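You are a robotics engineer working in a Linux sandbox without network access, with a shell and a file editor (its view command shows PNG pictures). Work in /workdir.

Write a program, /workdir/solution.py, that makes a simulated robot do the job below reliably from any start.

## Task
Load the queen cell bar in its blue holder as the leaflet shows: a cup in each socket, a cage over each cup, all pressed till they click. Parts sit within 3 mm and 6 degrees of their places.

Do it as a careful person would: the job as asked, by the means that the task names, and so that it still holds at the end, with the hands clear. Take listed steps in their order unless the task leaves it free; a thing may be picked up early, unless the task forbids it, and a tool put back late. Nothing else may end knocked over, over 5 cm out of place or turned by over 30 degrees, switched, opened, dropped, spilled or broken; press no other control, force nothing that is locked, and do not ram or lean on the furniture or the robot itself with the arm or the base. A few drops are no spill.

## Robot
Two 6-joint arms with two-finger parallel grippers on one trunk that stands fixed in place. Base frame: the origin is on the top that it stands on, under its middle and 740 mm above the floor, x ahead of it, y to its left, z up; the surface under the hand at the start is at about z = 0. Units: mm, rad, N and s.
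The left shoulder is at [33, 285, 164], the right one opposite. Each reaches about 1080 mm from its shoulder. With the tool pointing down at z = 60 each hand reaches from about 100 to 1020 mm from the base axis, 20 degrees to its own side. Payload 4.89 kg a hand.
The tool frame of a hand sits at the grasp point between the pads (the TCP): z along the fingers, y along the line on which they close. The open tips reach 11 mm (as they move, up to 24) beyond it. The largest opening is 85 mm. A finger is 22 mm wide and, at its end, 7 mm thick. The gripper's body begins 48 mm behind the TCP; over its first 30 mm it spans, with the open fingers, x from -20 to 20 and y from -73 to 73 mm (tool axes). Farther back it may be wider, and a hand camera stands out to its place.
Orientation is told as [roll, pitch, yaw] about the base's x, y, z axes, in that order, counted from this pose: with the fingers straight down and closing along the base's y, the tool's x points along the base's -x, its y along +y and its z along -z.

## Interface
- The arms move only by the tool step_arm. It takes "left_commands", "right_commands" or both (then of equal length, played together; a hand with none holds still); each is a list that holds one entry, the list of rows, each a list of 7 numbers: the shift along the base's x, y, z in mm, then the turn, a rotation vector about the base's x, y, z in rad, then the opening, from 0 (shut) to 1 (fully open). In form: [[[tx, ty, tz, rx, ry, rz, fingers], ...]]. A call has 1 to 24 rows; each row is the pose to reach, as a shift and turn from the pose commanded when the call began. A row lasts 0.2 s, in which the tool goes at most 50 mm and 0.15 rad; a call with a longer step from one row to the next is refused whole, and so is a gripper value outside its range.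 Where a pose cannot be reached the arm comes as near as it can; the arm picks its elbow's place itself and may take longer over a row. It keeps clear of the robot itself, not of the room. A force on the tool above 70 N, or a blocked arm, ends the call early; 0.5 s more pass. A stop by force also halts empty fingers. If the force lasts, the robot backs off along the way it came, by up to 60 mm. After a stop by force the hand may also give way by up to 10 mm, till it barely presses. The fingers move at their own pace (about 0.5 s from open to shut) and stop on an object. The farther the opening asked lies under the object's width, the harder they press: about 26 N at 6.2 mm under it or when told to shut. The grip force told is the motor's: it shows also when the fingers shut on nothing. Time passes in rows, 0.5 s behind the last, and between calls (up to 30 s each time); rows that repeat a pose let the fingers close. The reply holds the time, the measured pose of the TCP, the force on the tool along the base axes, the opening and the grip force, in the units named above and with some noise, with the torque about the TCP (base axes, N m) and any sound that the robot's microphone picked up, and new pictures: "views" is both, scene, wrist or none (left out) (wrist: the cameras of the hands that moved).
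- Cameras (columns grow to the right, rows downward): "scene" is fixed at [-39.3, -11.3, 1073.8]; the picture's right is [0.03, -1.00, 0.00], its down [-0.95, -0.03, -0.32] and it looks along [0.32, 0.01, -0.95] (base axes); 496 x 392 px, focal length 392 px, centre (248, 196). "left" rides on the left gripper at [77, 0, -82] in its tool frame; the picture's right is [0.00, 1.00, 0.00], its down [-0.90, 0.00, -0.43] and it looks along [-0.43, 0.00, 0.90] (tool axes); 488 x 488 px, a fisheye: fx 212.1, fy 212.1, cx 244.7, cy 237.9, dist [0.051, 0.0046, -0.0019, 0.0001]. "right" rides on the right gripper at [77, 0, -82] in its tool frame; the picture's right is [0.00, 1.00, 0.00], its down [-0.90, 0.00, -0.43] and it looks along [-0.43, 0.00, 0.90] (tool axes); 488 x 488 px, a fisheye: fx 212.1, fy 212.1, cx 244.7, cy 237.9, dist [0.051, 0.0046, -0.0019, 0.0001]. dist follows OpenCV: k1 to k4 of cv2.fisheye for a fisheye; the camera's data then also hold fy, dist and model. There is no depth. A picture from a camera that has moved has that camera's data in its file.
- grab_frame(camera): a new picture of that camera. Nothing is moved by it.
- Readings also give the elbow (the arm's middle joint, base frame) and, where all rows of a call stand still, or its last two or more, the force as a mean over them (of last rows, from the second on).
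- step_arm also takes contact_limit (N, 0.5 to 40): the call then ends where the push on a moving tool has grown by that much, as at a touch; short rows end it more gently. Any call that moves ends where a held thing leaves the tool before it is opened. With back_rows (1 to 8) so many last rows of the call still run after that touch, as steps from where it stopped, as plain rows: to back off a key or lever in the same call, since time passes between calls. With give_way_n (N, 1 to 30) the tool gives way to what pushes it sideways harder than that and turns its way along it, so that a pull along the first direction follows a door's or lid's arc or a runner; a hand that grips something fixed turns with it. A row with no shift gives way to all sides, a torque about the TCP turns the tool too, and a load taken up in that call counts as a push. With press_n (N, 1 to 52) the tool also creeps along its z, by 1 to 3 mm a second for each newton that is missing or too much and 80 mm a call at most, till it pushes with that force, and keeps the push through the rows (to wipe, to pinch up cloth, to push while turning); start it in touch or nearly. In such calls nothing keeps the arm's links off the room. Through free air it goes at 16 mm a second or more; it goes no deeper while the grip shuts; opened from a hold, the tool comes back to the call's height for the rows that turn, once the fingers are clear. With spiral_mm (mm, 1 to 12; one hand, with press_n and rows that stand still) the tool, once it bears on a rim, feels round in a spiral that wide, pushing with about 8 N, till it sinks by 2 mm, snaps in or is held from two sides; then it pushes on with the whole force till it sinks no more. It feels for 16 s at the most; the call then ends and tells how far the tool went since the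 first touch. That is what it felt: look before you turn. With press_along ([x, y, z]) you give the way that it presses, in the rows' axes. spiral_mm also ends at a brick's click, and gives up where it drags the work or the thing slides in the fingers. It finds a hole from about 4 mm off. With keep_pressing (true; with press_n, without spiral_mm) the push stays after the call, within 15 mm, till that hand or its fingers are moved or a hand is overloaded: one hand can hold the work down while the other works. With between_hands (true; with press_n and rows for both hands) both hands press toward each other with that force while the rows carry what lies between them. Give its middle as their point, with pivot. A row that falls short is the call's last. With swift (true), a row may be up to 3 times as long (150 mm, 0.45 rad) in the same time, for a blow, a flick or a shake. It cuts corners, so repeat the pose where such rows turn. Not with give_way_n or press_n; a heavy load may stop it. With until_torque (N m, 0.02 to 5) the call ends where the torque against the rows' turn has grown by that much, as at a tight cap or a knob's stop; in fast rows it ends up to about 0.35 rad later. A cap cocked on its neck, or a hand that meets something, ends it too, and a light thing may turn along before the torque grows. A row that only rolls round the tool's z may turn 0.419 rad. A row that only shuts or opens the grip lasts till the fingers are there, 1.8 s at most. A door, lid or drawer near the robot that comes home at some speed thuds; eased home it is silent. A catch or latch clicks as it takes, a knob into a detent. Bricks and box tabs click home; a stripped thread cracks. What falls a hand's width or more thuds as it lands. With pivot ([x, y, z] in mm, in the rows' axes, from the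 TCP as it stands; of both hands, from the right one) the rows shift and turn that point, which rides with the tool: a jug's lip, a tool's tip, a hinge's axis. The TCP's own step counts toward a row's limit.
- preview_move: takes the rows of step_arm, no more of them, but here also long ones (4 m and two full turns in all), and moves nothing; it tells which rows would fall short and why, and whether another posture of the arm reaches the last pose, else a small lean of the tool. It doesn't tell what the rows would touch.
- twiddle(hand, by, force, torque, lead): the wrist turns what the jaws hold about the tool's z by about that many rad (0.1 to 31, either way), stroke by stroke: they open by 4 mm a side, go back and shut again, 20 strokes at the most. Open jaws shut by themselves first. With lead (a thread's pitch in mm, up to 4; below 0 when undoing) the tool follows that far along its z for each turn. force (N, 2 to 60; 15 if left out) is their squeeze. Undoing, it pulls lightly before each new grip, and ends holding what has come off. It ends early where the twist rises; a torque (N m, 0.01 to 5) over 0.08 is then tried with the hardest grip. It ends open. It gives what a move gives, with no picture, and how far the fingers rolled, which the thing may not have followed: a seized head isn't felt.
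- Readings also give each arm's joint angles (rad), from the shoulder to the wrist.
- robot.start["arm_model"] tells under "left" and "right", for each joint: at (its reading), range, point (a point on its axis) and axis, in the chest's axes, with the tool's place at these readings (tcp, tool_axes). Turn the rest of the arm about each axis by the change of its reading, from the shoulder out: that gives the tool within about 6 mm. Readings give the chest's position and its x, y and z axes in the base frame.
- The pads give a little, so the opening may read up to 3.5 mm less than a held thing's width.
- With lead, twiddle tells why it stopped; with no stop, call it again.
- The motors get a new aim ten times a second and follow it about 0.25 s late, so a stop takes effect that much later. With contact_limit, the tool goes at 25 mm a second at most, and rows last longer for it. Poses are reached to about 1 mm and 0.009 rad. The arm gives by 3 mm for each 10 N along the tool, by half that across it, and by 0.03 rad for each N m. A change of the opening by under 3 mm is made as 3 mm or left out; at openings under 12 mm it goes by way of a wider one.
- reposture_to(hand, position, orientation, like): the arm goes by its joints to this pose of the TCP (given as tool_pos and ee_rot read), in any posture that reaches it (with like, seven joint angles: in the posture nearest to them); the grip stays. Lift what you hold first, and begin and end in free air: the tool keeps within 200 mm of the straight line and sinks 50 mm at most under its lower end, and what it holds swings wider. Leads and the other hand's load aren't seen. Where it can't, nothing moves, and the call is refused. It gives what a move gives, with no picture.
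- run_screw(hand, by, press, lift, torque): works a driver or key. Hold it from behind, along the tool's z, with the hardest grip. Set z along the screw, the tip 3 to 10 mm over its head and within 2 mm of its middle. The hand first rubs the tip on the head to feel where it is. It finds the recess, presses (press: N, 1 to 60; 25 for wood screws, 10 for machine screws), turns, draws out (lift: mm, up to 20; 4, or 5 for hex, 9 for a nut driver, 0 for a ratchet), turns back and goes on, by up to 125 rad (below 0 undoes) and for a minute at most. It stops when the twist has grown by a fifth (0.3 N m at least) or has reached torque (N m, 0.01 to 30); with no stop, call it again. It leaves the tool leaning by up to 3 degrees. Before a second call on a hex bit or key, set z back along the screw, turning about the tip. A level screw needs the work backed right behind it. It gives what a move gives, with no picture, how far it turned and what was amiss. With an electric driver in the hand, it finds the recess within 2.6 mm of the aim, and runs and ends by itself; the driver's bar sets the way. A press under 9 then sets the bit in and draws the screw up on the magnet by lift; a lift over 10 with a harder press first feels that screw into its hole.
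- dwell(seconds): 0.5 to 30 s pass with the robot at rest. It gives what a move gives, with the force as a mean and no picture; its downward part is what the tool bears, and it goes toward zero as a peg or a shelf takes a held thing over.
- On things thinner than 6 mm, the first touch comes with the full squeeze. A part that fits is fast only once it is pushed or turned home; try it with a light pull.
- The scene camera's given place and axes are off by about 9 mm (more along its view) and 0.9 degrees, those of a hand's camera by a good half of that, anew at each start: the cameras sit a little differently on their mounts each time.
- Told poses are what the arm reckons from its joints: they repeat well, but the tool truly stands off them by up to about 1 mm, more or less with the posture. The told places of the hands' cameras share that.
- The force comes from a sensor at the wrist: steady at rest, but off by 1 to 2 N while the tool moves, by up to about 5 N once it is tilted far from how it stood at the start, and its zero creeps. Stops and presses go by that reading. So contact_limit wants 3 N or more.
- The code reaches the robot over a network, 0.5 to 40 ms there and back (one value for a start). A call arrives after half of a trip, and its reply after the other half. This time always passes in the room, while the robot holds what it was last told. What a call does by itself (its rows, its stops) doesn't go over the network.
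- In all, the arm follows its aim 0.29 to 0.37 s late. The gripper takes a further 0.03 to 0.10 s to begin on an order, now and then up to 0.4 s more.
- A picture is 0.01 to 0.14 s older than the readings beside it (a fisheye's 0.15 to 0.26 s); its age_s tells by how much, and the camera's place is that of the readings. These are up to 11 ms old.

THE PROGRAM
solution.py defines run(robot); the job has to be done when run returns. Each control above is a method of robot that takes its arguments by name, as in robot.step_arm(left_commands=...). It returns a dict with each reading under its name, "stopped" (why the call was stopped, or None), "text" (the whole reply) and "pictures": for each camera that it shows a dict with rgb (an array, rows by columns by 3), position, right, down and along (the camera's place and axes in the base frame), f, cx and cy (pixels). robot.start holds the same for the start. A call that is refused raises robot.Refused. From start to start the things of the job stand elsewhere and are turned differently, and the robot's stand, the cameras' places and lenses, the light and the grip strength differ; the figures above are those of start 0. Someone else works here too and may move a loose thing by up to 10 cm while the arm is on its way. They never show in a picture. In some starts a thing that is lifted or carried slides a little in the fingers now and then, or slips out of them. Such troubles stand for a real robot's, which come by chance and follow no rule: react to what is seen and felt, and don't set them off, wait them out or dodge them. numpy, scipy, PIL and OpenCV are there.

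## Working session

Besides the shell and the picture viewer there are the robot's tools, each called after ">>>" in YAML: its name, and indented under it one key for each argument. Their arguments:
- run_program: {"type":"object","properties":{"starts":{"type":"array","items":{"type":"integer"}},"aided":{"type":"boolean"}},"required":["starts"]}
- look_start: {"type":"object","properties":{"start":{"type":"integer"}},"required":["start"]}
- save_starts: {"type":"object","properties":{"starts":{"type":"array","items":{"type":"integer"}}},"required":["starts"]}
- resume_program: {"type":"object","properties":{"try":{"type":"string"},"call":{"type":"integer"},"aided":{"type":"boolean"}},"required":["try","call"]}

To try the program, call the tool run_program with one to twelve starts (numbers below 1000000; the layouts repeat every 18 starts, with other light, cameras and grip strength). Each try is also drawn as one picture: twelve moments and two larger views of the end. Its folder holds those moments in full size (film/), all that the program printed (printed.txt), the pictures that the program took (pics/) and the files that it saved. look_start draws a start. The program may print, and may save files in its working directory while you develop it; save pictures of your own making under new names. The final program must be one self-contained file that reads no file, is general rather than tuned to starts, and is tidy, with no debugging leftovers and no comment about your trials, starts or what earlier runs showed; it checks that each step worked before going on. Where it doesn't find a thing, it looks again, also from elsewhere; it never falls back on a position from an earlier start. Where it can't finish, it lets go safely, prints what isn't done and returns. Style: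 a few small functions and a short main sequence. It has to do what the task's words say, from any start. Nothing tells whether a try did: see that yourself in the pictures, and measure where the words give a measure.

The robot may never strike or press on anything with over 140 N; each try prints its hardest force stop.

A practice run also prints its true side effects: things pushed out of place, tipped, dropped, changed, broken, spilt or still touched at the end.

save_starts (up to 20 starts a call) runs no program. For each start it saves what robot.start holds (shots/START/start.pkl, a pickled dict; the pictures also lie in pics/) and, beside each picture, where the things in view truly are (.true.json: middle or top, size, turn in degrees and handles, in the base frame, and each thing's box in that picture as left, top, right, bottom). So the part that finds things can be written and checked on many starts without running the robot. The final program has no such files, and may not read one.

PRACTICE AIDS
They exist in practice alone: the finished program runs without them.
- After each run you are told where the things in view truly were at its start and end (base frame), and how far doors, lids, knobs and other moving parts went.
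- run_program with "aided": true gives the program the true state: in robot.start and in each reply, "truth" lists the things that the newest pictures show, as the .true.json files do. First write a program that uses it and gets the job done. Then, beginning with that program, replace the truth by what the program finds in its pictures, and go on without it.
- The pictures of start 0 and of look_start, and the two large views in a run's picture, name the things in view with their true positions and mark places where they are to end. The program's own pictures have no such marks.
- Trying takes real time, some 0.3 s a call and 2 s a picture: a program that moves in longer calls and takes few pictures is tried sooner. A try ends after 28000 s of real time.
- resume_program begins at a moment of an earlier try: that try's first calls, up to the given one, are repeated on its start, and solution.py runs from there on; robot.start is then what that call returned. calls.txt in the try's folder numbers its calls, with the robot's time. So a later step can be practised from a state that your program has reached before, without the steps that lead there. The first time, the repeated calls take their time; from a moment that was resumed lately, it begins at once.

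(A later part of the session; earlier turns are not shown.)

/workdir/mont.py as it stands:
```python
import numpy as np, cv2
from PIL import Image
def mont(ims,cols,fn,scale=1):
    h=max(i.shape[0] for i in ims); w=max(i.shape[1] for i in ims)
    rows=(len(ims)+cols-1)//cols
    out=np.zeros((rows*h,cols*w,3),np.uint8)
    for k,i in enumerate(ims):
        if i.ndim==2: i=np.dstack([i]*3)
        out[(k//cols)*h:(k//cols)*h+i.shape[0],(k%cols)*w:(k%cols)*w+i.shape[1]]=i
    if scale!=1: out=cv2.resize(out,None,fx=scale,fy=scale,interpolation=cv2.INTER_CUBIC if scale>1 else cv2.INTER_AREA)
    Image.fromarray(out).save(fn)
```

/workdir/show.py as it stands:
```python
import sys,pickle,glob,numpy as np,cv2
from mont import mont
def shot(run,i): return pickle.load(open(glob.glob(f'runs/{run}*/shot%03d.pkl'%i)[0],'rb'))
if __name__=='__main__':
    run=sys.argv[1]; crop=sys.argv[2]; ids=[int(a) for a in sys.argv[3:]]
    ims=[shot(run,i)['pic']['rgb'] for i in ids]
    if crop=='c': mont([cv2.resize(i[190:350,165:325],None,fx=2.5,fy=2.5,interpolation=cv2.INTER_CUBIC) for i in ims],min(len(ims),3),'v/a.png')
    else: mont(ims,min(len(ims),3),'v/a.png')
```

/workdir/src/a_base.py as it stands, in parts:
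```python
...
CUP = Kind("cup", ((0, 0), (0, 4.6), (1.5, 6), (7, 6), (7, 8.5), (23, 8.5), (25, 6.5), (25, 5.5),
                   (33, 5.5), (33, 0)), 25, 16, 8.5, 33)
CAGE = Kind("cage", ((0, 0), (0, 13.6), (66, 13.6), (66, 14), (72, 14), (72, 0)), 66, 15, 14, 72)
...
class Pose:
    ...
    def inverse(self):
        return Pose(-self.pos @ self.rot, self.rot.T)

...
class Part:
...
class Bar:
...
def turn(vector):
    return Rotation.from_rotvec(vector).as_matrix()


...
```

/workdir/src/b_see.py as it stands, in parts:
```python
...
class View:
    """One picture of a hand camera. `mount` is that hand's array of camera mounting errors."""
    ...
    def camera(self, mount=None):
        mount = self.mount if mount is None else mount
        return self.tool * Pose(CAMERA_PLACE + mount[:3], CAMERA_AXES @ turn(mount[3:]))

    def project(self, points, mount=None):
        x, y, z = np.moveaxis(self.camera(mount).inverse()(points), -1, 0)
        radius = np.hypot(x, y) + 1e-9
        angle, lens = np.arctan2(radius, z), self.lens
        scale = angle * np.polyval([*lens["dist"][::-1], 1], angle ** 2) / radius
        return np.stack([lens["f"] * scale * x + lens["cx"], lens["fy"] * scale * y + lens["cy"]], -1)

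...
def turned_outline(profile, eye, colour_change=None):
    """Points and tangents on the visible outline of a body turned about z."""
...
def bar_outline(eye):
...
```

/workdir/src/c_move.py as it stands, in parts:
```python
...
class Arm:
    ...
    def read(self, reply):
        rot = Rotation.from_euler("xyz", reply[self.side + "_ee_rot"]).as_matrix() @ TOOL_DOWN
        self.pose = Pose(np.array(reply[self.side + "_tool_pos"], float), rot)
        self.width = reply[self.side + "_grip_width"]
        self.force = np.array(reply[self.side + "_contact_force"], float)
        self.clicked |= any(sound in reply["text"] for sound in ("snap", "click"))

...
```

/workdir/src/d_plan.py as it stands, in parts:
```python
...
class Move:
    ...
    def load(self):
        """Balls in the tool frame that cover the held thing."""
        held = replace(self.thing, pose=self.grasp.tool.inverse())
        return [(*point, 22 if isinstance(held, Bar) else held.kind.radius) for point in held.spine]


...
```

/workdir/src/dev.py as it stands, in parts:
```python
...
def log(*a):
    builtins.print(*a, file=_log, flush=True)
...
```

```bash
cd /workdir; cat > lg.sh <<'E'
#!/bin/sh
# short form of a run's log
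grep -v "shot\|   part\|contact_limit\|at grasp\|gripped" runs/$1/log.txt | sed 's/ grasp \[.*//; s/  */ /g' | cut -c1-${2:-170}
E
chmod +x lg.sh; ./lg.sh 011_start4 | head -190
```

```text
calibrated left [339.54 40.22 -0.01] [-6.37 -1.05 -2.71 -0. 0. 0. ] 0.9638364779874213
calibrated right [339.52 40.13 0.02] [-7.65 4.74 0.36 0. -0. -0. ] 0.9936708860759493
surveyed 10 bar [ 102. -158. 0.] leaflet [510. 38. 0.] [(array([340., 304.]), 20), (array([ 340., -224.]), 10), (array([ 432., -575.]), 45), (array([321., 610.]), 45)]
move right 11.1 [ 102. -158. 12.] tool [ 0. 0. -1.] [ 0.21 -0.98 0. ] to [339.53 40.18 22. ] [-0. -0. -1.] 54
bar [ 103.07 -158.79 0.38] [-0.22 0.98 0. ] 0.9828326180257511
move right 11.1 [ 103.08 -158.79 12.38] tool [-0. -0. -1.] [ 0.22 -0.98 -0. ] to [339.53 40.18 22. ] [-0. -0. -1.] 54
 hold [-0.17 0.53 -0.39] [ 0.05 -0.01 0.09] 0.92
 down (0, 0) [ 0.07 -0.23 0.98] [-0.2 0. -0.1]
bar [339.49 40.14 21.77] [-0. 1. -0.] 0.9519819819819819
DONE the bar
move left 7.4 [212.73 285.96 11.74] tool [-0.16 0.78 -0.61] [-0.12 0.59 0.8 ] to [339.57 -49.82 38.01] [ 0.57 0. -0.82] 31.0
move left 6.5 [213.25 286.39 10.28] tool [-0.14 0.72 -0.68] [ 0.13 -0.67 -0.73] to [339.57 -49.82 38.01] [-0.66 -0.24 -0.71] 31.0
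 hold [-1.62 0.17 -4.19] [ 0.01 2.2 -0. ] 0.58
 down (0, 0) [-0.71 -0.4 6.64] [0.6 2.4 0.8]
 down (1.5, 0) [ 1.49 -0.05 1.28] [0. 2.2 2.1]
 top [-0.36 0.3 0.66]
 #136 t224 {'press_n': 22} [339.5, -50.2, 94.6] F [-3.1, 1.5, 20.1] w 0.0 ['heard: snap']
 top after [-0.03 -0.08 -0.14]
DONE cup 1
move left 6.6 [420.77 320.04 10.55] tool [-0.21 -0.84 -0.51] [-0.12 -0.49 0.86] to [339.55 -4.82 38. ] [ 0.57 0. -0.82] 25.0
move left 6.5 [421.49 320.13 8.78] tool [-0.2 -0.82 -0.54] [-0.13 -0.52 0.84] to [339.55 -4.82 38. ] [ 0.57 0. -0.82] 25.0
 hold [0.88 0.15 0.32] [ 0.04 -2.23 0. ] 0.69
 down (0, 0) [-0.07 0.69 1.58] [ 0.2 -2.1 -0.4]
 top [-0.4 -0.49 0.76]
 #181 t287 {'press_n': 22} [339.9, -5.9, 94.4] F [-4.3, 1.9, 22.4] w 0.0 ['heard: snap']
 top after [-0. -0.49 -0.44]
DONE cup 2
move right 12.0 [464.73 153.08 9.92] tool [ 0.01 -0. -1. ] [-0.99 0.14 -0.01] to [236.5 70. 9.5] [ 0. 0. -1.] 31.0
move right 11.2 [464.68 153.15 8.77] tool [ 0.02 -0. -1. ] [-0.99 0.12 -0.02] to [236.5 70. 9.5] [ 0. 0. -1.] 31.0
move right 12.0 [220. 70. 9.5] tool [ 0. 0. -1.] [-1. 0. 0.] to [198.25 -64.29 9.5 ] [ 0. 0. -1.] 31.0
move right 11.2 [219.9 74.26 8.83] tool [ 0.03 -0. -1. ] [-1. -0.01 -0.03] to [198.25 -64.29 9.5 ] [ 0. 0. -1.] 31.0
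move right 12.0 [190. -50. 9.5] tool [ 0. 0. -1.] [-0.5 0.87 0. ] to [204.29 46.75 9.5 ] [ 0. 0. -1.] 31.0
move right 11.6 [190.64 -49.64 8.97] tool [ 0.01 -0.01 -1. ] [-0.5 0.87 -0.01] to [204.29 46.75 9.5 ] [ 0. 0. -1.] 31.0
move right 12.0 [190. 55. 9.5] tool [ 0. 0. -1.] [-0.87 0.5 0. ] to [198.25 -64.29 9.5 ] [ 0. 0. -1.] 31.0
move right 12.0 [189.91 55.15 9.47] tool [ 0.02 -0.01 -1. ] [-0.87 0.49 -0.02] to [198.25 -64.29 9.5 ] [ 0. 0. -1.] 31.0
move right 12.0 [190. -50. 9.5] tool [ 0. 0. -1.] [-0.5 0.87 0. ] to [204.29 46.75 9.5 ] [ 0. 0. -1.] 31.0
move right 11.8 [190.09 -49.33 8.97] tool [ 0. -0. -1.] [-0.49 0.87 -0. ] to [204.29 46.75 9.5 ] [ 0. 0. -1.] 31.0
move right 12.0 [190. 55. 9.5] tool [ 0. 0. -1.] [-0.87 0.5 0. ] to [198.25 -64.29 9.5 ] [ 0. 0. -1.] 31.0
move right 12.0 [191.4 55.83 9.64] tool [ 0.02 -0.01 -1. ] [-0.86 0.5 -0.02] to [198.25 -64.29 9.5 ] [ 0. 0. -1.] 31.0
move right 12.0 [190. -50. 9.5] tool [ 0. 0. -1.] [-0.5 0.87 0. ] to [204.29 46.75 9.5 ] [ 0. 0. -1.] 31.0
move right 11.7 [190.57 -49.22 8.91] tool [-0. 0. -1.] [-0.5 0.86 0. ] to [204.29 46.75 9.5 ] [ 0. 0. -1.] 31.0
move right 12.0 [190. 55. 9.5] tool [ 0. 0. -1.] [-0.87 0.5 0. ] to [198.25 -64.29 9.5 ] [ 0. 0. -1.] 31.0
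move right 11.2 [189.38 54.5 8.82] tool [ 0.04 -0.02 -1. ] [-0.86 0.5 -0.04] to [198.25 -64.29 9.5 ] [ 0. 0. -1.] 31.0
move right 12.0 [190. -50. 9.5] tool [ 0. 0. -1.] [-0.5 0.87 0. ] to [204.29 46.75 9.5 ] [ 0. 0. -1.] 31.0
move right 11.2 [190.41 -49.37 8.92] tool [-0.18 0.31 -0.93] [-0.46 0.81 0.36] to [204.29 46.75 9.5 ] [-0.32 0.19 -0.93] 31.0
move right 12.0 [190. 55. 9.5] tool [ 0. 0. -1.] [-0.87 0.5 0. ] to [198.25 -64.29 9.5 ] [ 0. 0. -1.] 31.0
move right 11.4 [190.53 55.64 8.99] tool [-0.29 0.17 -0.94] [-0.82 0.47 0.34] to [206.5 145. 9.5] [-0.37 0. -0.93] 31.0
move left 11.6 [190. 145. 9.5] tool [ 0. 0. -1.] [-1. 0. 0.] to [181.75 40.71 9.5 ] [ 0. 0. -1.] 31.0
move left 11.5 [189.49 145.03 9.08] tool [ 0.01 -0. -1. ] [-1. 0.01 -0.01] to [181.75 40.71 9.5 ] [ 0. 0. -1.] 31.0
move right 6.8 [190. 55. 9.5] tool [-0.41 -0.71 -0.57] [-0.29 -0.5 0.82] to [339.53 40.18 38. ] [ 0.57 0. -0.82] 31.0
move right 6.8 [189.89 55.25 9.45] tool [-0.42 -0.71 -0.56] [-0.28 -0.48 0.83] to [339.53 40.18 38. ] [ 0.57 0. -0.82] 31.0
 hold [2.2 0.12 0.63] [ 0.21 -2.84 0.01] 0.72
 down (0, 0) [-0.85 -0.25 1.32] [-1.4 -2. -0.7]
 top [0.02 0.03 0.76]
 #478 t718 {'press_n': 22} [339.7, 40.3, 94.9] F [-0.2, -3.1, 20.9] w 0.0 ['heard: snap']
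 top after [-0.18 0.03 -0.24]
DONE cup 3
move left 10.9 [422.02 260.77 8.85] tool [ 0.01 -0.01 -1. ] [-0.6 0.8 -0.01] to [460. 158.5 9.5] [ 0. 0. -1.] 24.0
move left 11.9 [423.07 259.82 9.89] tool [ 0. -0. -1.] [-0.59 0.81 -0. ] to [460. 158.5 9.5] [ 0. 0. -1.] 24.0
move right 12.0 [460. 175. 9.5] tool [ 0. 0. -1.] [-0. -1. 0.] to [236.5 100. 9.5] [ 0. 0. -1.] 31.0
move right 12.0 [457.32 175.4 9.74] tool [-0. 0.02 -1. ] [-0. -1. -0.02] to [236.5 100. 9.5] [ 0. 0. -1.] 31.0
move right 12.0 [220. 100. 9.5] tool [ 0. 0. -1.] [-1. 0. 0.] to [204.29 16.75 9.5 ] [ 0. 0. -1.] 31.0
move right 11.3 [221.06 103.06 8.95] tool [-0.35 -0. -0.94] [-0.94 -0. 0.35] to [204.29 16.75 9.5 ] [-0.32 0.19 -0.93] 31.0
move right 12.0 [190. 25. 9.5] tool [ 0. 0. -1.] [-0.87 0.5 0. ] to [198.25 -64.29 9.5 ] [ 0. 0. -1.] 31.0
move right 12.0 [189.77 25.58 9.71] tool [ 0.01 -0.01 -1. ] [-0.87 0.5 -0.02] to [198.25 -64.29 9.5 ] [ 0. 0. -1.] 31.0
move right 12.0 [190. -50. 9.5] tool [ 0. 0. -1.] [-0.5 0.87 0. ] to [204.29 46.75 9.5 ] [ 0. 0. -1.] 31.0
move right 12.0 [190.46 -48.92 9.22] tool [-0. 0.01 -1. ] [-0.49 0.87 0.01] to [204.29 46.75 9.5 ] [ 0. 0. -1.] 31.0
move right 12.0 [190. 55. 9.5] tool [ 0. 0. -1.] [-0.87 0.5 0. ] to [198.25 -64.29 9.5 ] [ 0. 0. -1.] 31.0
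move right 11.2 [189.27 55.43 8.63] tool [ 0.04 -0.02 -1. ] [-0.87 0.49 -0.04] to [198.25 -64.29 9.5 ] [ 0. 0. -1.] 31.0
move right 12.0 [190. -50. 9.5] tool [ 0. 0. -1.] [-0.5 0.87 0. ] to [204.29 46.75 9.5 ] [ 0. 0. -1.] 31.0
move right 12.0 [190.21 -50.17 9.92] tool [ 0.01 -0.02 -1. ] [-0.5 0.87 -0.02] to [204.29 46.75 9.5 ] [ 0. 0. -1.] 31.0
move right 12.0 [190. 55. 9.5] tool [ 0. 0. -1.] [-0.87 0.5 0. ] to [198.25 -64.29 9.5 ] [ 0. 0. -1.] 31.0
move right 12.0 [189.43 55.56 9.57] tool [ 0.02 -0.01 -1. ] [-0.87 0.5 -0.02] to [198.25 -64.29 9.5 ] [ 0. 0. -1.] 31.0
move right 12.0 [190. -50. 9.5] tool [ 0. 0. -1.] [-0.5 0.87 0. ] to [204.29 46.75 9.5 ] [ 0. 0. -1.] 31.0
move right 11.3 [190.46 -50.12 8.95] tool [-0.18 0.31 -0.93] [-0.47 0.81 0.36] to [204.29 46.75 9.5 ] [-0.32 0.19 -0.93] 31.0
move right 12.0 [190. 55. 9.5] tool [ 0. 0. -1.] [-0.87 0.5 0. ] to [198.25 -64.29 9.5 ] [ 0. 0. -1.] 31.0
move right 11.6 [190.49 55.34 9.19] tool [ 0.03 -0.02 -1. ] [-0.87 0.49 -0.03] to [198.25 -64.29 9.5 ] [ 0. 0. -1.] 31.0
move right 12.0 [190. -50. 9.5] tool [ 0. 0. -1.] [-0.5 0.87 0. ] to [204.29 46.75 9.5 ] [ 0. 0. -1.] 31.0
move right 12.0 [190.25 -49.37 9.08] tool [ 0. -0. -1.] [-0.5 0.86 -0. ] to [204.29 46.75 9.5 ] [ 0. 0. -1.] 31.0
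move right 12.0 [190. 55. 9.5] tool [ 0. 0. -1.] [-0.87 0.5 0. ] to [198.25 -64.29 9.5 ] [ 0. 0. -1.] 31.0
move right 11.6 [190.36 54.89 9.22] tool [ 0.03 -0.02 -1. ] [-0.86 0.5 -0.03] to [198.25 -64.29 9.5 ] [ 0. 0. -1.] 31.0
move right 12.0 [190. -50. 9.5] tool [ 0. 0. -1.] [-0.5 0.87 0. ] to [204.29 46.75 9.5 ] [ 0. 0. -1.] 31.0
move right 12.0 [190.1 -49.46 9.27] tool [-0. 0. -1.] [-0.5 0.86 0. ] to [204.29 46.75 9.5 ] [ 0. 0. -1.] 31.0
move right 12.0 [190. 55. 9.5] tool [ 0. 0. -1.] [-0.87 0.5 0. ] to [198.25 -64.29 9.5 ] [ 0. 0. -1.] 31.0
move right 11.4 [189.91 55.58 9.07] tool [-0.29 0.17 -0.94] [-0.82 0.47 0.33] to [206.5 145. 9.5] [-0.37 0. -0.93] 31.0
move left 11.6 [190. 145. 9.5] tool [ 0. 0. -1.] [-1. 0. 0.] to [181.75 40.71 9.5 ] [ 0. 0. -1.] 31.0
move left 11.6 [189.13 144.99 9.24] tool [-0.02 0. -1. ] [-1. 0.01 0.02] to [181.75 40.71 9.5 ] [ 0. 0. -1.] 31.0
move right 6.8 [190. 55. 9.5] tool [-0.41 -0.71 -0.57] [-0.29 -0.5 0.82] to [339.52 85.18 38. ] [ 0.57 0. -0.82] 31.0
move right 6.3 [190.02 55.86 8.88] tool [-0.42 -0.72 -0.55] [-0.28 -0.47 0.84] to [339.52 85.18 38. ] [ 0.57 0. -0.82] 31.0
 hold [ 0.86 -0.03 -0.26] [ 0.11 -2.88 0. ] 0.78
 down (0, 0) [-0.01 -0.21 1.99] [-1.4 -2.1 0. ]
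 top [0.08 0.11 0.77]
 #863 t1277 {'press_n': 22} [339.9, 85.5, 94.6] F [-2.7, -2.7, 22.1] w 0.0 ['heard: snap']
 top after [ 0.15 -0.09 -0.13]
DONE cup 4
move left 10.0 [250.16 397.33 8.48] tool [-0.51 -0.52 -0.69] [-0.48 -0.49 0.73] to [205. 251.5 9.5] [ 0. 0.71 -0.71] 31.0
move left 10.9 [249.88 395.67 10.05] tool [-0.53 -0.52 -0.67] [-0.47 -0.47 0.75] to [205. 251.5 9.5] [ 0. 0.71 -0.71] 31.0
move left 11.1 [205. 235. 9.5] tool [ 0. 0.37 -0.93] [-0. -0.93 -0.37] to [219.29 138.25 9.5 ] [ 0.32 0.19 -0.93] 31.0
move left 11.2 [207.37 233.75 9.75] tool [-0.01 0.39 -0.92] [ 0.02 -0.92 -0.39] to [219.29 138.25 9.5 ] [ 0.32 0.19 -0.93] 31.0
move left 11.8 [205. 130. 9.5] tool [ 0. 0. -1.] [-0.87 -0.5 0. ] to [181.75 25.71 9.5 ] [ 0. 0. -1.] 31.0
move left 11.8 [204.15 132.79 10.43] tool [ 0. 0. -1.] [-0.86 -0.51 -0. ] to [181.75 25.71 9.5 ] [ 0. 0. -1.] 31.0
move right 6.9 [190. 40. 9.5] tool [-0.41 -0.71 -0.57] [-0.29 -0.5 0.82] to [339.5 130.18 37.99] [ 0.54 0.2 -0.82] 31.0
move right 6.9 [191.84 38.57 9.28] tool [-0.42 -0.73 -0.54] [-0.27 -0.47 0.84] to [339.5 130.18 37.99] [ 0.54 0.2 -0.82] 31.0
 hold [-0.05 -0.28 0.18] [ 0.02 -1.9 0. ] 0.72
 down (0, 0) [ 0.13 -0.07 1.69] [-1.1 -2. 0.6]
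 top [ 0.05 -0.49 0.97]
 #963 t1441 {'press_n': 22} [340.3, 130.2, 94.7] F [-1.3, -4.2, 23.4] w 0.0 ['heard: snap']
 top after [ 0.18 -0.39 -0.33]
DONE cup 5
move right 11.4 [ 447.52 -302.88 13.5 ] tool [-0.14 0.7 -0.7 ] [ 0.14 -0.69 -0.71] to [339.57 -49.82 37.01] [-0.71 -0. -0.71] 42
move right 11.4 [ 447.9 -303.1 14.39] tool [-0.14 0.7 -0.7 ] [ 0.14 -0.68 -0.72] to [339.57 -49.82 37.01] [-0.71 -0. -0.71] 42
 hold [-1.96 1.57 -2.77] [ 1.12 1.72 -0.02] 0.61
 down (0, 0) [ 0.13 -0.38 1.36] [1.5 0.5 3.4]
 top [-0.1 -0.25 1.06]
 #1010 t1512 {'press_n': 22} [340.1, -49.6, 132.8] F [-0.6, -4.6, 20.9] w 0.0 ['heard: snap']
 top after [-0.29 0.09 -0.34]
DONE cage 1
move right 11.0 [ 233.4 -138.76 14.19] tool [ 0.63 -0.14 -0.76] [-0.75 0.16 -0.65] to [339.55 -4.82 37. ] [-0.82 -0. -0.57] 42
move right 10.6 [ 242.11 -140.56 14.12] tool [-0.51 0.12 -0.85] [ 0.83 -0.19 -0.52] to [339.55 -4.82 37. ] [-0.82 -0. -0.57] 42
 hold [1.49 0.13 0.37] [ 0.07 -2.7 0. ] 0.71
 down (0, 0) [ 0.38 -0.44 0.6 ] [0.4 0.8 4.5]
 top [0.42 0.52 0.86]
 #1048 t1579 {'press_n': 22} [339.8, -4.2, 132.8] F [-4.0, -4.6, 21.5] w 0.0 ['heard: snap']
 top after [ 0.32 0.12 -0.14]
DONE cage 2
move right 10.5 [ 456.51 -236.88 13.24] tool [ 0.45 0.29 -0.84] [-0.71 -0.46 -0.53] to [339.53 40.18 37. ] [-0.82 -0. -0.57] 42
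 #1060 preview right hand would fall short: row 5 (row 5: the arm would meet the robot's body; short by 17.0 mm and 0.0 rad; another posture of the arm reaches the l
 #1061 preview right hand would fall short: row 5 (row 5: the arm would meet the robot's body; short by 17.0 mm and 0.0 rad; another posture of the arm reaches the l
move right 10.3 [ 456.33 -236.79 12.98] tool [ 0.49 0.31 -0.81] [-0.69 -0.43 -0.58] to [339.53 40.18 37. ] [-0.82 -0. -0.57] 42
 hold [ 2. 0.01 -2.34] [ 0.2 -1.32 0. ] 0.77
 down (0, 0) [-0.65 -0.26 0.03] [0.4 0.8 3.5]
 top [0.08 0.17 0.96]
 #1088 t1640 {'press_n': 22} [339.6, 40.5, 132.8] F [-3.3, -5.1, 20.6] w 0.0 ['heard: snap']
 top after [-0.02 0.37 -0.34]
DONE cage 3
move left 7.6 [420.97 13.66 10.95] tool [-0.4 -0.01 -0.92] [-0.92 -0.01 0.4 ] to [339.52 85.18 37. ] [ 0.91 0. -0.42] 42
move left 10.0 [422.37 9.75 14.68] tool [-0.5 0. -0.86] [-0.86 0. 0.5 ] to [339.52 85.18 37. ] [ 0.82 0. -0.57] 42
 hold [ 0.02 -0.1 0.69] [-0.31 -0.94 -0. ] 0.67
 down (0, 0) [-0.43 -0.42 7.39] [ 0.3 -3.4 -2.9]
 down (1.5, 0) [ 0.61 -0.25 8.29] [ 2.4 -2.9 -2.6]
 down (-1.5, 0) [-1.95 0.42 4.03] [ 0.1 -3. -3.2]
 down (0, 1.5) [-0.27 1.72 7.16] [ 0.6 -3. -2.4]
 down (0, -1.5) [ 0.28 -1.2 7.12] [-0.1 -3.1 -2.3]
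 down (3, 0) [ 2.95 -0.06 6.7 ] [ 1.7 -2.7 -2.5]
 down (-3, 0) [-3.01 0.1 6.46] [-0.3 -3.6 -2.6]
 down (2, 2) [1.79 1.9 6.66] [ 0.1 -3.2 -2. ]
 down (-2, -2) [-1.41 -2.55 6.56] [-0.1 -3.1 -2.4]
 down (2, -2) [ 2.49 -1.9 6.76] [-0.1 -3.2 -2.3]
 down (-2, 2) [-2.11 2.3 6.56] [-0.5 -3. -2.3]
SETBACK it would not go in
move left 10.0 [422.37 9.75 14.68] tool [-0.5 0. -0.86] [-0.86 0. 0.5 ] to [339.52 85.18 37. ] [ 0.82 0. -0.57] 42
move left 10.0 [423.36 9.1 14.99] tool [-0.49 0.01 -0.87] [-0.87 0.01 0.49] to [339.52 85.18 37. ] [ 0.82 0. -0.57] 42
 hold [-1.41 0.22 -0.48] [ 0.07 -1.21 0. ] 0.75
 down (0, 0) [0.55 0.64 8.91] [ 0.4 -3.3 -1.9]
 down (1.5, 0) [ 1.23 -0.05 8.74] [ 1. -2.7 -1.7]
 down (-1.5, 0) [-1.17 0.02 1.84] [-0.1 -3.2 -0.3]
 top [ 0.14 -0.66 0.87]
 #1239 t1842 {'press_n': 22} [340.1, 84.5, 132.4] F [-1.0, 1.1, 22.8] w 0.0 ['heard: snap']
 top after [ 0.44 -0.59 -0.53]
DONE cage 4
move left 9.5 [271.98 -35.48 15.23] tool [ 0.69 0.15 -0.71] [0.68 0.18 0.71] to [ 172. -111.18 15. ] [-0.61 0.35 -0.71] 85
move left 8.2 [272.74 -38.72 13.16] tool [ 0.7 0.13 -0.71] [0.68 0.2 0.71] to [ 172. -111.18 15. ] [-0.61 0.35 -0.71] 85
move left 11.3 [190. -80. 15.] tool [-0.35 -0.61 -0.71] [ 0.35 0.61 -0.71] to [339.5 130.18 36.99] [-0.54 -0.45 -0.71] 42
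move left 11.7 [194.38 -84.09 13.5 ] tool [-0.31 -0.56 -0.77] [ 0.37 0.68 -0.64] to [339.5 130.18 36.99] [-0.54 -0.45 -0.71] 42
 hold [ 4.34 -0.12 -2.73] [-0.01 -5.2 -0. ] 0.84
 down (0, 0) [ 0.03 -0.96 27.2 ] [0.8 2.6 0.2]
 down (1.5, 0) [ 1.7 0.25 27.3 ] [0.5 2.4 0.7]
 down (-1.5, 0) [-1.47 -0.1 9.1 ] [0.8 2.1 0.7]
 down (0, 1.5) [0.35 1.48 8.77] [0.9 2.2 0.2]
 down (0, -1.5) [-0.22 -2.19 8.7 ] [0.7 1.8 0.7]
 down (3, 0) [3.34 0.12 8.4 ] [0.1 2.1 1.2]
 down (-3, 0) [-3.04 0.2 8.03] [0.8 2.4 0.4]
 down (2, 2) [1.69 2.11 8.53] [0.8 2. 0.7]
 down (-2, -2) [-1.22 -1.2 1.73] [1.1 2.4 1. ]
 top [-0.07 0.73 0.87]
 #1364 t2019 {'press_n': 22} [340.1, 130.8, 132.7] F [-3.8, 2.9, 21.3] w 0.0 ['heard: snap']
 top after [ 0.76 0.74 -0.43]
DONE cage 5
```

View /workdir/runs/011_start4/film.png

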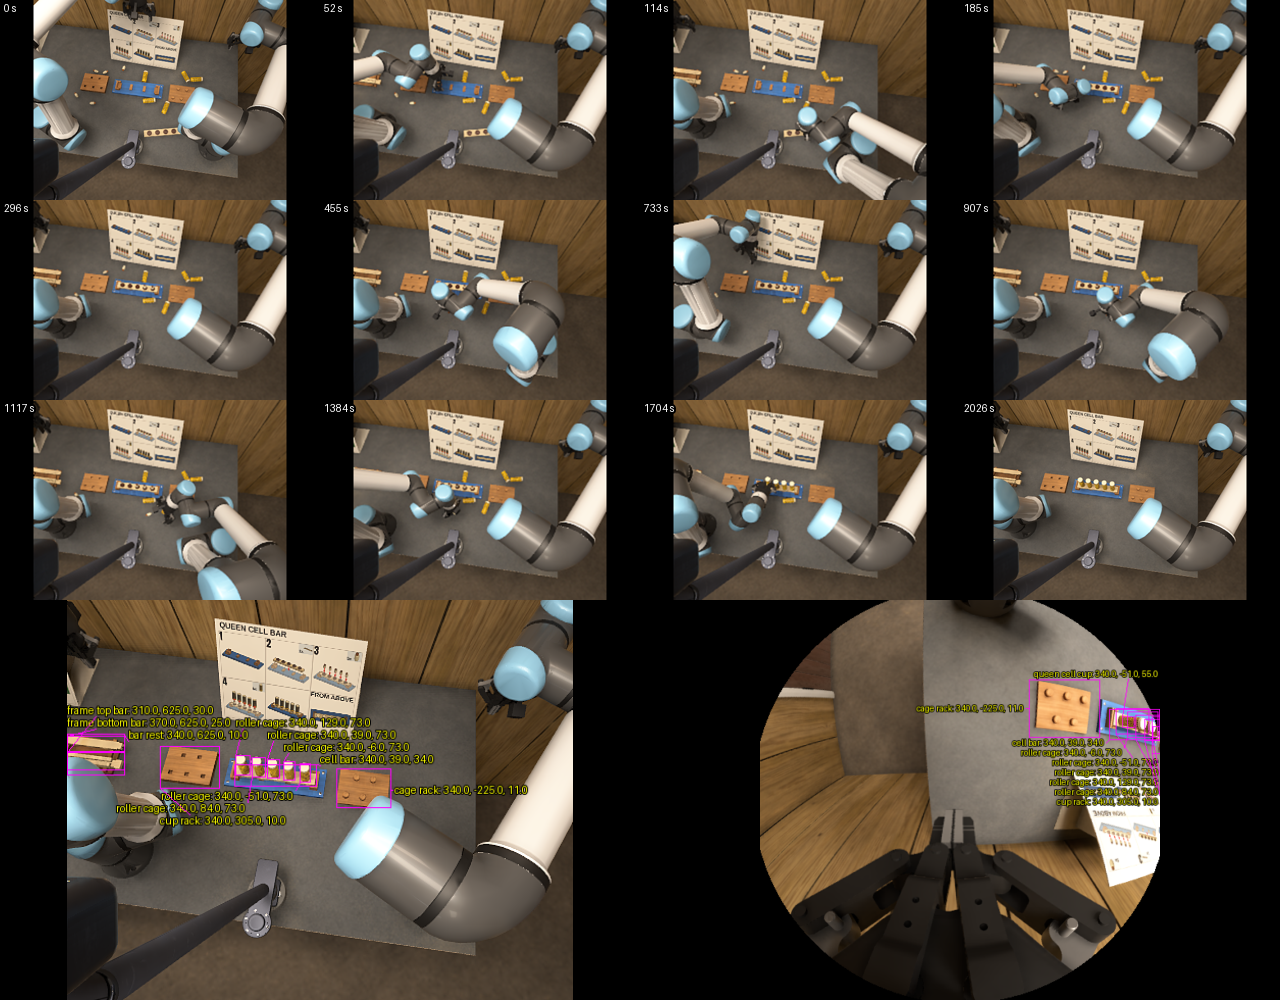

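```bash
cd /workdir && ./lg.sh 011_start8 110 | head -22; grep gripped runs/011_start4/log.txt | awk '{print $2}' | sort | uniq -c; grep "at grasp" runs/011_start4/log.txt | head -5; python - <<'E'
from show import *
import re
L=open('runs/011_start4/log.txt').read().split('\n')
for i,l in enumerate(L):
    if l.startswith('  hold'):
        n=int(L[i-1].split()[1]); s=shot('011_start4',n)
        near=[(t['name'],t['centre'],t['yaw'],t['tilt']) for t in s['truth'] if np.linalg.norm(np.array(t['centre'])-s['p'])<60 and t['centre'][2]>60 and abs(t['centre'][1]-s['p'][1])<25]
        print(n,near[-1:] , l[:60])
print(s['truth'][0])
E
```

```text
calibrated left [289.7 39.79 -0.08] [ 6.46 -1.93 -7.08 -0.01 -0. 0. ] 1.0
calibrated right [290.37 40.32 -0.1 ] [ 6.39 2.46 -8.86 -0.01 0.01 -0.01] 1.0
surveyed 10 bar [198. 84. 0.] leaflet [476. -64. 0.] [(array([290., 304.]), 20), (array([ 304., -262.]), 10), 
move right 12.0 [198. 84. 12.] tool [ 0. 0. -1.] [-0.1 -0.99 0. ] to [290.04 40.06 22. ] [-0. 0. -1.] 54
bar [199.21 84.49 0.14] [0.1 0.99 0. ] 0.963265306122449
move right 12.0 [199.22 84.44 12.14] tool [-0. 0. -1.] [-0.1 -0.99 -0. ] to [290.04 40.06 22. ] [-0. 0. -1.] 5
SETBACK the fingers met something on the way down
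move left 12.0 [199.22 84.44 12.14] tool [-0. 0. -1.] [0.1 0.99 0. ] to [290.04 40.06 22. ] [-0. 0. -1.] 54
bar [199.44 84.53 -0.57] [0.1 1. 0. ] 0.13107822410147993
SETBACK the bar is not where it was
surveyed 10 bar [174. 136. 0.] leaflet [476. -64. 0.] [(array([290., 304.]), 20), (array([ 304., -262.]), 10),
move left 11.6 [174. 136. 12.] tool [ 0. 0. -1.] [-0.1 -0.99 0. ] to [290.04 40.06 22. ] [-0. 0. -1.] 54
bar [173.17 135.31 0.06] [ 0.1 1. -0. ] 0.9672447013487476
move left 11.6 [173.18 135.33 12.06] tool [-0. -0. -1.] [-0.1 -1. 0. ] to [290.04 40.06 22. ] [-0. 0. -1.] 54
 hold [-0.25 0.26 -0.18] [ 0.22 -0.01 -0.18] 0.92
 down (0, 0) [0.17 0.06 0.38] [-1.1 -0.2 2.1]
bar [289.7 39.96 21.41] [-0.01 -1. 0. ] 0.929051724137931
DONE the bar
move left 4.3 [356.19 158.8 8.2 ] tool [-0.64 -0.64 -0.43] [-0.3 -0.31 0.9 ] to [289.8 -49.94 38. ] [ 0.57 -0.
move left 5.1 [355.5 157.91 9.3 ] tool [-0.52 -0.5 -0.69] [ 0.5 0.48 -0.72] to [289.8 -49.94 38. ] [-0.71 0. -
 hold [-0.26 -0.52 -3.15] [ 0.03 0.96 -0. ] 0.48
 down (0, 0) [ 0.4 -0.59 0.73] [-0.6 0.4 0.2]
     20 16.6
     14 17.3
      1 26.9
      1 27.2
      4 27.5
      1 35.8
      1 72.3
  at grasp [-0.43 -0.27  0.49] [-0.2 -0.9  0.6]
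  at grasp [0.02 0.17 0.04] [-0.9 -1.1 -1.1]
  at grasp [ 0.21  0.27 -0.16] [ 0.5  2.2 -0.5]
  at grasp [ 0.13 -0.67 -0.5 ] [-0.3  0.  -0.1]
  at grasp [-0.44 -0.48 -0.05] [ 0.3 -0.4  0.1]
18 []   hold [-0.17  0.53 -0.39] [ 0.05 -0.01  0.09] 0.92 grasp [ 
23 [('queen cell cup', [339.0, -50.0, 67.0], 18.0, 2)]   hold [-1.62  0.17 -4.19] [ 0.01  2.2  -0.  ] 0.58 grasp [1
26 [('queen cell cup', [339.0, -5.0, 68.0], 179.0, 3)]   hold [0.88 0.15 0.32] [ 0.04 -2.23  0.  ] 0.69 grasp [16.0
51 [('queen cell cup', [339.0, 40.0, 68.0], -134.0, 1)]   hold [2.2  0.12 0.63] [ 0.21 -2.84  0.01] 0.72 grasp [16.0
84 [('queen cell cup', [340.0, 86.0, 67.0], -157.0, 2)]   hold [ 0.86 -0.03 -0.26] [ 0.11 -2.88  0.  ] 0.78 grasp [1
93 [('queen cell cup', [340.0, 130.0, 67.0], -146.0, 2)]   hold [-0.05 -0.28  0.18] [ 0.02 -1.9   0.  ] 0.72 grasp [1
96 [('roller cage', [340.0, -50.0, 113.0], -9.0, 1)]   hold [-1.96  1.57 -2.77] [ 1.12  1.72 -0.02] 0.61 grasp [1
99 [('roller cage', [339.0, -5.0, 114.0], 1.0, 3)]   hold [1.49 0.13 0.37] [ 0.07 -2.7   0.  ] 0.71 grasp [15.8
102 [('roller cage', [342.0, 40.0, 114.0], -18.0, 1)]   hold [ 2.    0.01 -2.34] [ 0.2  -1.32  0.  ] 0.77 grasp [1
105 [('roller cage', [339.0, 85.0, 114.0], 163.0, 4)]   hold [ 0.02 -0.1   0.69] [-0.31 -0.94 -0.  ] 0.67 grasp [1
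108 [('roller cage', [341.0, 84.0, 113.0], 168.0, 6)]   hold [-1.41  0.22 -0.48] [ 0.07 -1.21  0.  ] 0.75 grasp [1
113 [('roller cage', [340.0, 131.0, 113.0], 76.0, 4)]   hold [ 4.34 -0.12 -2.73] [-0.01 -5.2  -0.  ] 0.84 grasp [1
{'name': 'cell bar', 'centre': [340.0, 40.0, 34.0], 'size': [240.0, 36.0, 23.0], 'yaw': -90.0, 'tilt': 0, 'foot_top_z': [22.0, 45.0]}
```

```bash
cd /workdir && cat > ov.py <<'E'
import sys,re,glob,pickle
exec(''.join(open(f'src/{f}.py').read() for f in('a_base','b_see','c_move','d_plan')))
from mont import mont
np.set_printoptions(precision=2,suppress=True,linewidth=170)
def shot(run,i): return pickle.load(open(glob.glob(f'runs/{run}*/shot%03d.pkl'%i)[0],'rb'))
def view(s): return View(s['pic'],Pose(s['p'],s['R']),s['w'],s['mount'])
def holds(run):
    L=open(glob.glob(f'runs/{run}*/log.txt')[0]).read().split('\n'); out=[]
    for i,l in enumerate(L):
        if l.startswith('  hold'):
            s=shot(run,int(L[i-1].split()[1])); a,b=re.findall(r'\[(.*?)\]',l.split('grasp')[1])[:2]
            g=Pose(np.array(a.split(),float),turn(np.array(b.split(','),float)))
            v=view(s); v.tool=Pose(np.zeros(3),np.eye(3)); v.clear[:]=True
            out.append((v,Bar(g.inverse()) if s['w']>32 else Part(CUP if s['w']<20 else CAGE,g.inverse()),s))
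    return out
def draw(v,things,half=70,k=3,centre=None):
    u,w=(v.project(things[0].middle) if centre is None else np.array(centre)).astype(int)
    im=np.pad(v.rgb,((half,half),(half,half),(0,0)))[w:w+2*half,u:u+2*half]
    im=cv2.resize((255*(im.clip(0,255)/255)**0.7).astype(np.uint8),None,fx=k,fy=k,interpolation=cv2.INTER_CUBIC)
    for t,c in zip(things,((255,0,255),(0,255,255))):
        eye=t.pose.inverse()(v.camera().pos)
        pts=bar_outline(eye)[0] if isinstance(t,Bar) else turned_outline(t.kind.profile,eye,t.kind.colour_change)[0]
        for p in (v.project(t.pose(pts))-[u-half,w-half]+.5)*k-.5: cv2.circle(im,tuple(np.round(p).astype(int).tolist()),1,c,-1)
    return im
if __name__=='__main__':
    H=holds(sys.argv[1]); ids=[int(a) for a in sys.argv[2:]]
    mont([draw(H[i][0],[H[i][1]],half=80 if H[i][1].kind is CAGE else 48,k=2.5 if H[i][1].kind is CAGE else 4.17) for i in ids],3,'v/a.png')
E
python ov.py 011_start4 1 2 3 6 7 8
```

```text
(no output)
```

View /workdir/v/a.png

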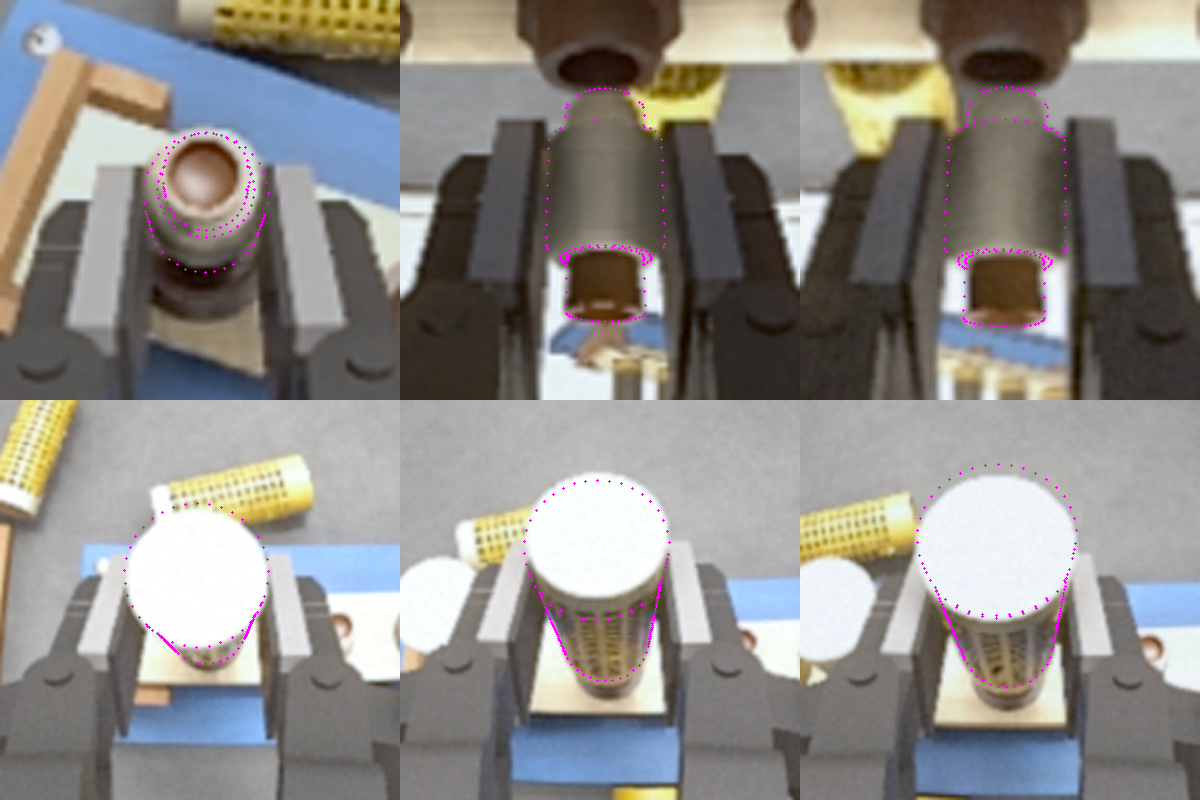

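```bash
cd /workdir && for r in 011_start8 011_start4; do ls -l --time-style=+%T runs/$r/shot000.pkl runs/$r/shot008.pkl runs/$r/shot016.pkl runs/$r/shot022.pkl runs/$r/shot025.pkl runs/$r/log.txt | awk '{print $6,$7}'; done; awk '{c[$4]++; if(NR>1) t[$4]+=$2-p; p=$2} END{for(k in c) print k,c[k],t[k]}' runs/011_start4/calls.txt; sed -n 136,182p runs/011_start4/calls.txt | awk '{printf "%s:%s ",$2,substr($4,1,4)}'; nproc
```

```text
10:32:59 runs/011_start8/log.txt
10:11:36 runs/011_start8/shot000.pkl
10:12:10 runs/011_start8/shot008.pkl
10:13:24 runs/011_start8/shot016.pkl
10:14:07 runs/011_start8/shot022.pkl
10:14:19 runs/011_start8/shot025.pkl
10:48:35 runs/011_start4/log.txt
10:11:35 runs/011_start4/shot000.pkl
10:12:08 runs/011_start4/shot008.pkl
10:13:24 runs/011_start4/shot016.pkl
10:14:22 runs/011_start4/shot022.pkl
10:15:22 runs/011_start4/shot025.pkl
preview_move 129 98.2
grab_frame 114 4.2
step_arm 1125 1920.2
224.2:step 225.2:step 226.8:step 227.7:step 227.9:prev 227.9:prev 233.2:step 234.1:step 234.9:step 235.0:grab 236.1:step 236.9:step 237.0:grab 238.3:prev 240.5:step 241.6:step 242.7:step 243.8:step 244.8:step 247.7:step 248.8:step 249.8:step 250.9:step 251.9:step 253.0:step 254.5:step 259.2:step 261.0:step 261.9:step 261.9:grab 263.0:step 264.1:step 265.2:step 266.2:step 267.3:step 270.1:step 271.6:step 273.0:step 275.5:step 276.6:step 277.6:step 278.7:step 279.8:step 280.8:step 284.3:step 286.6:step 287.7:step 2
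```

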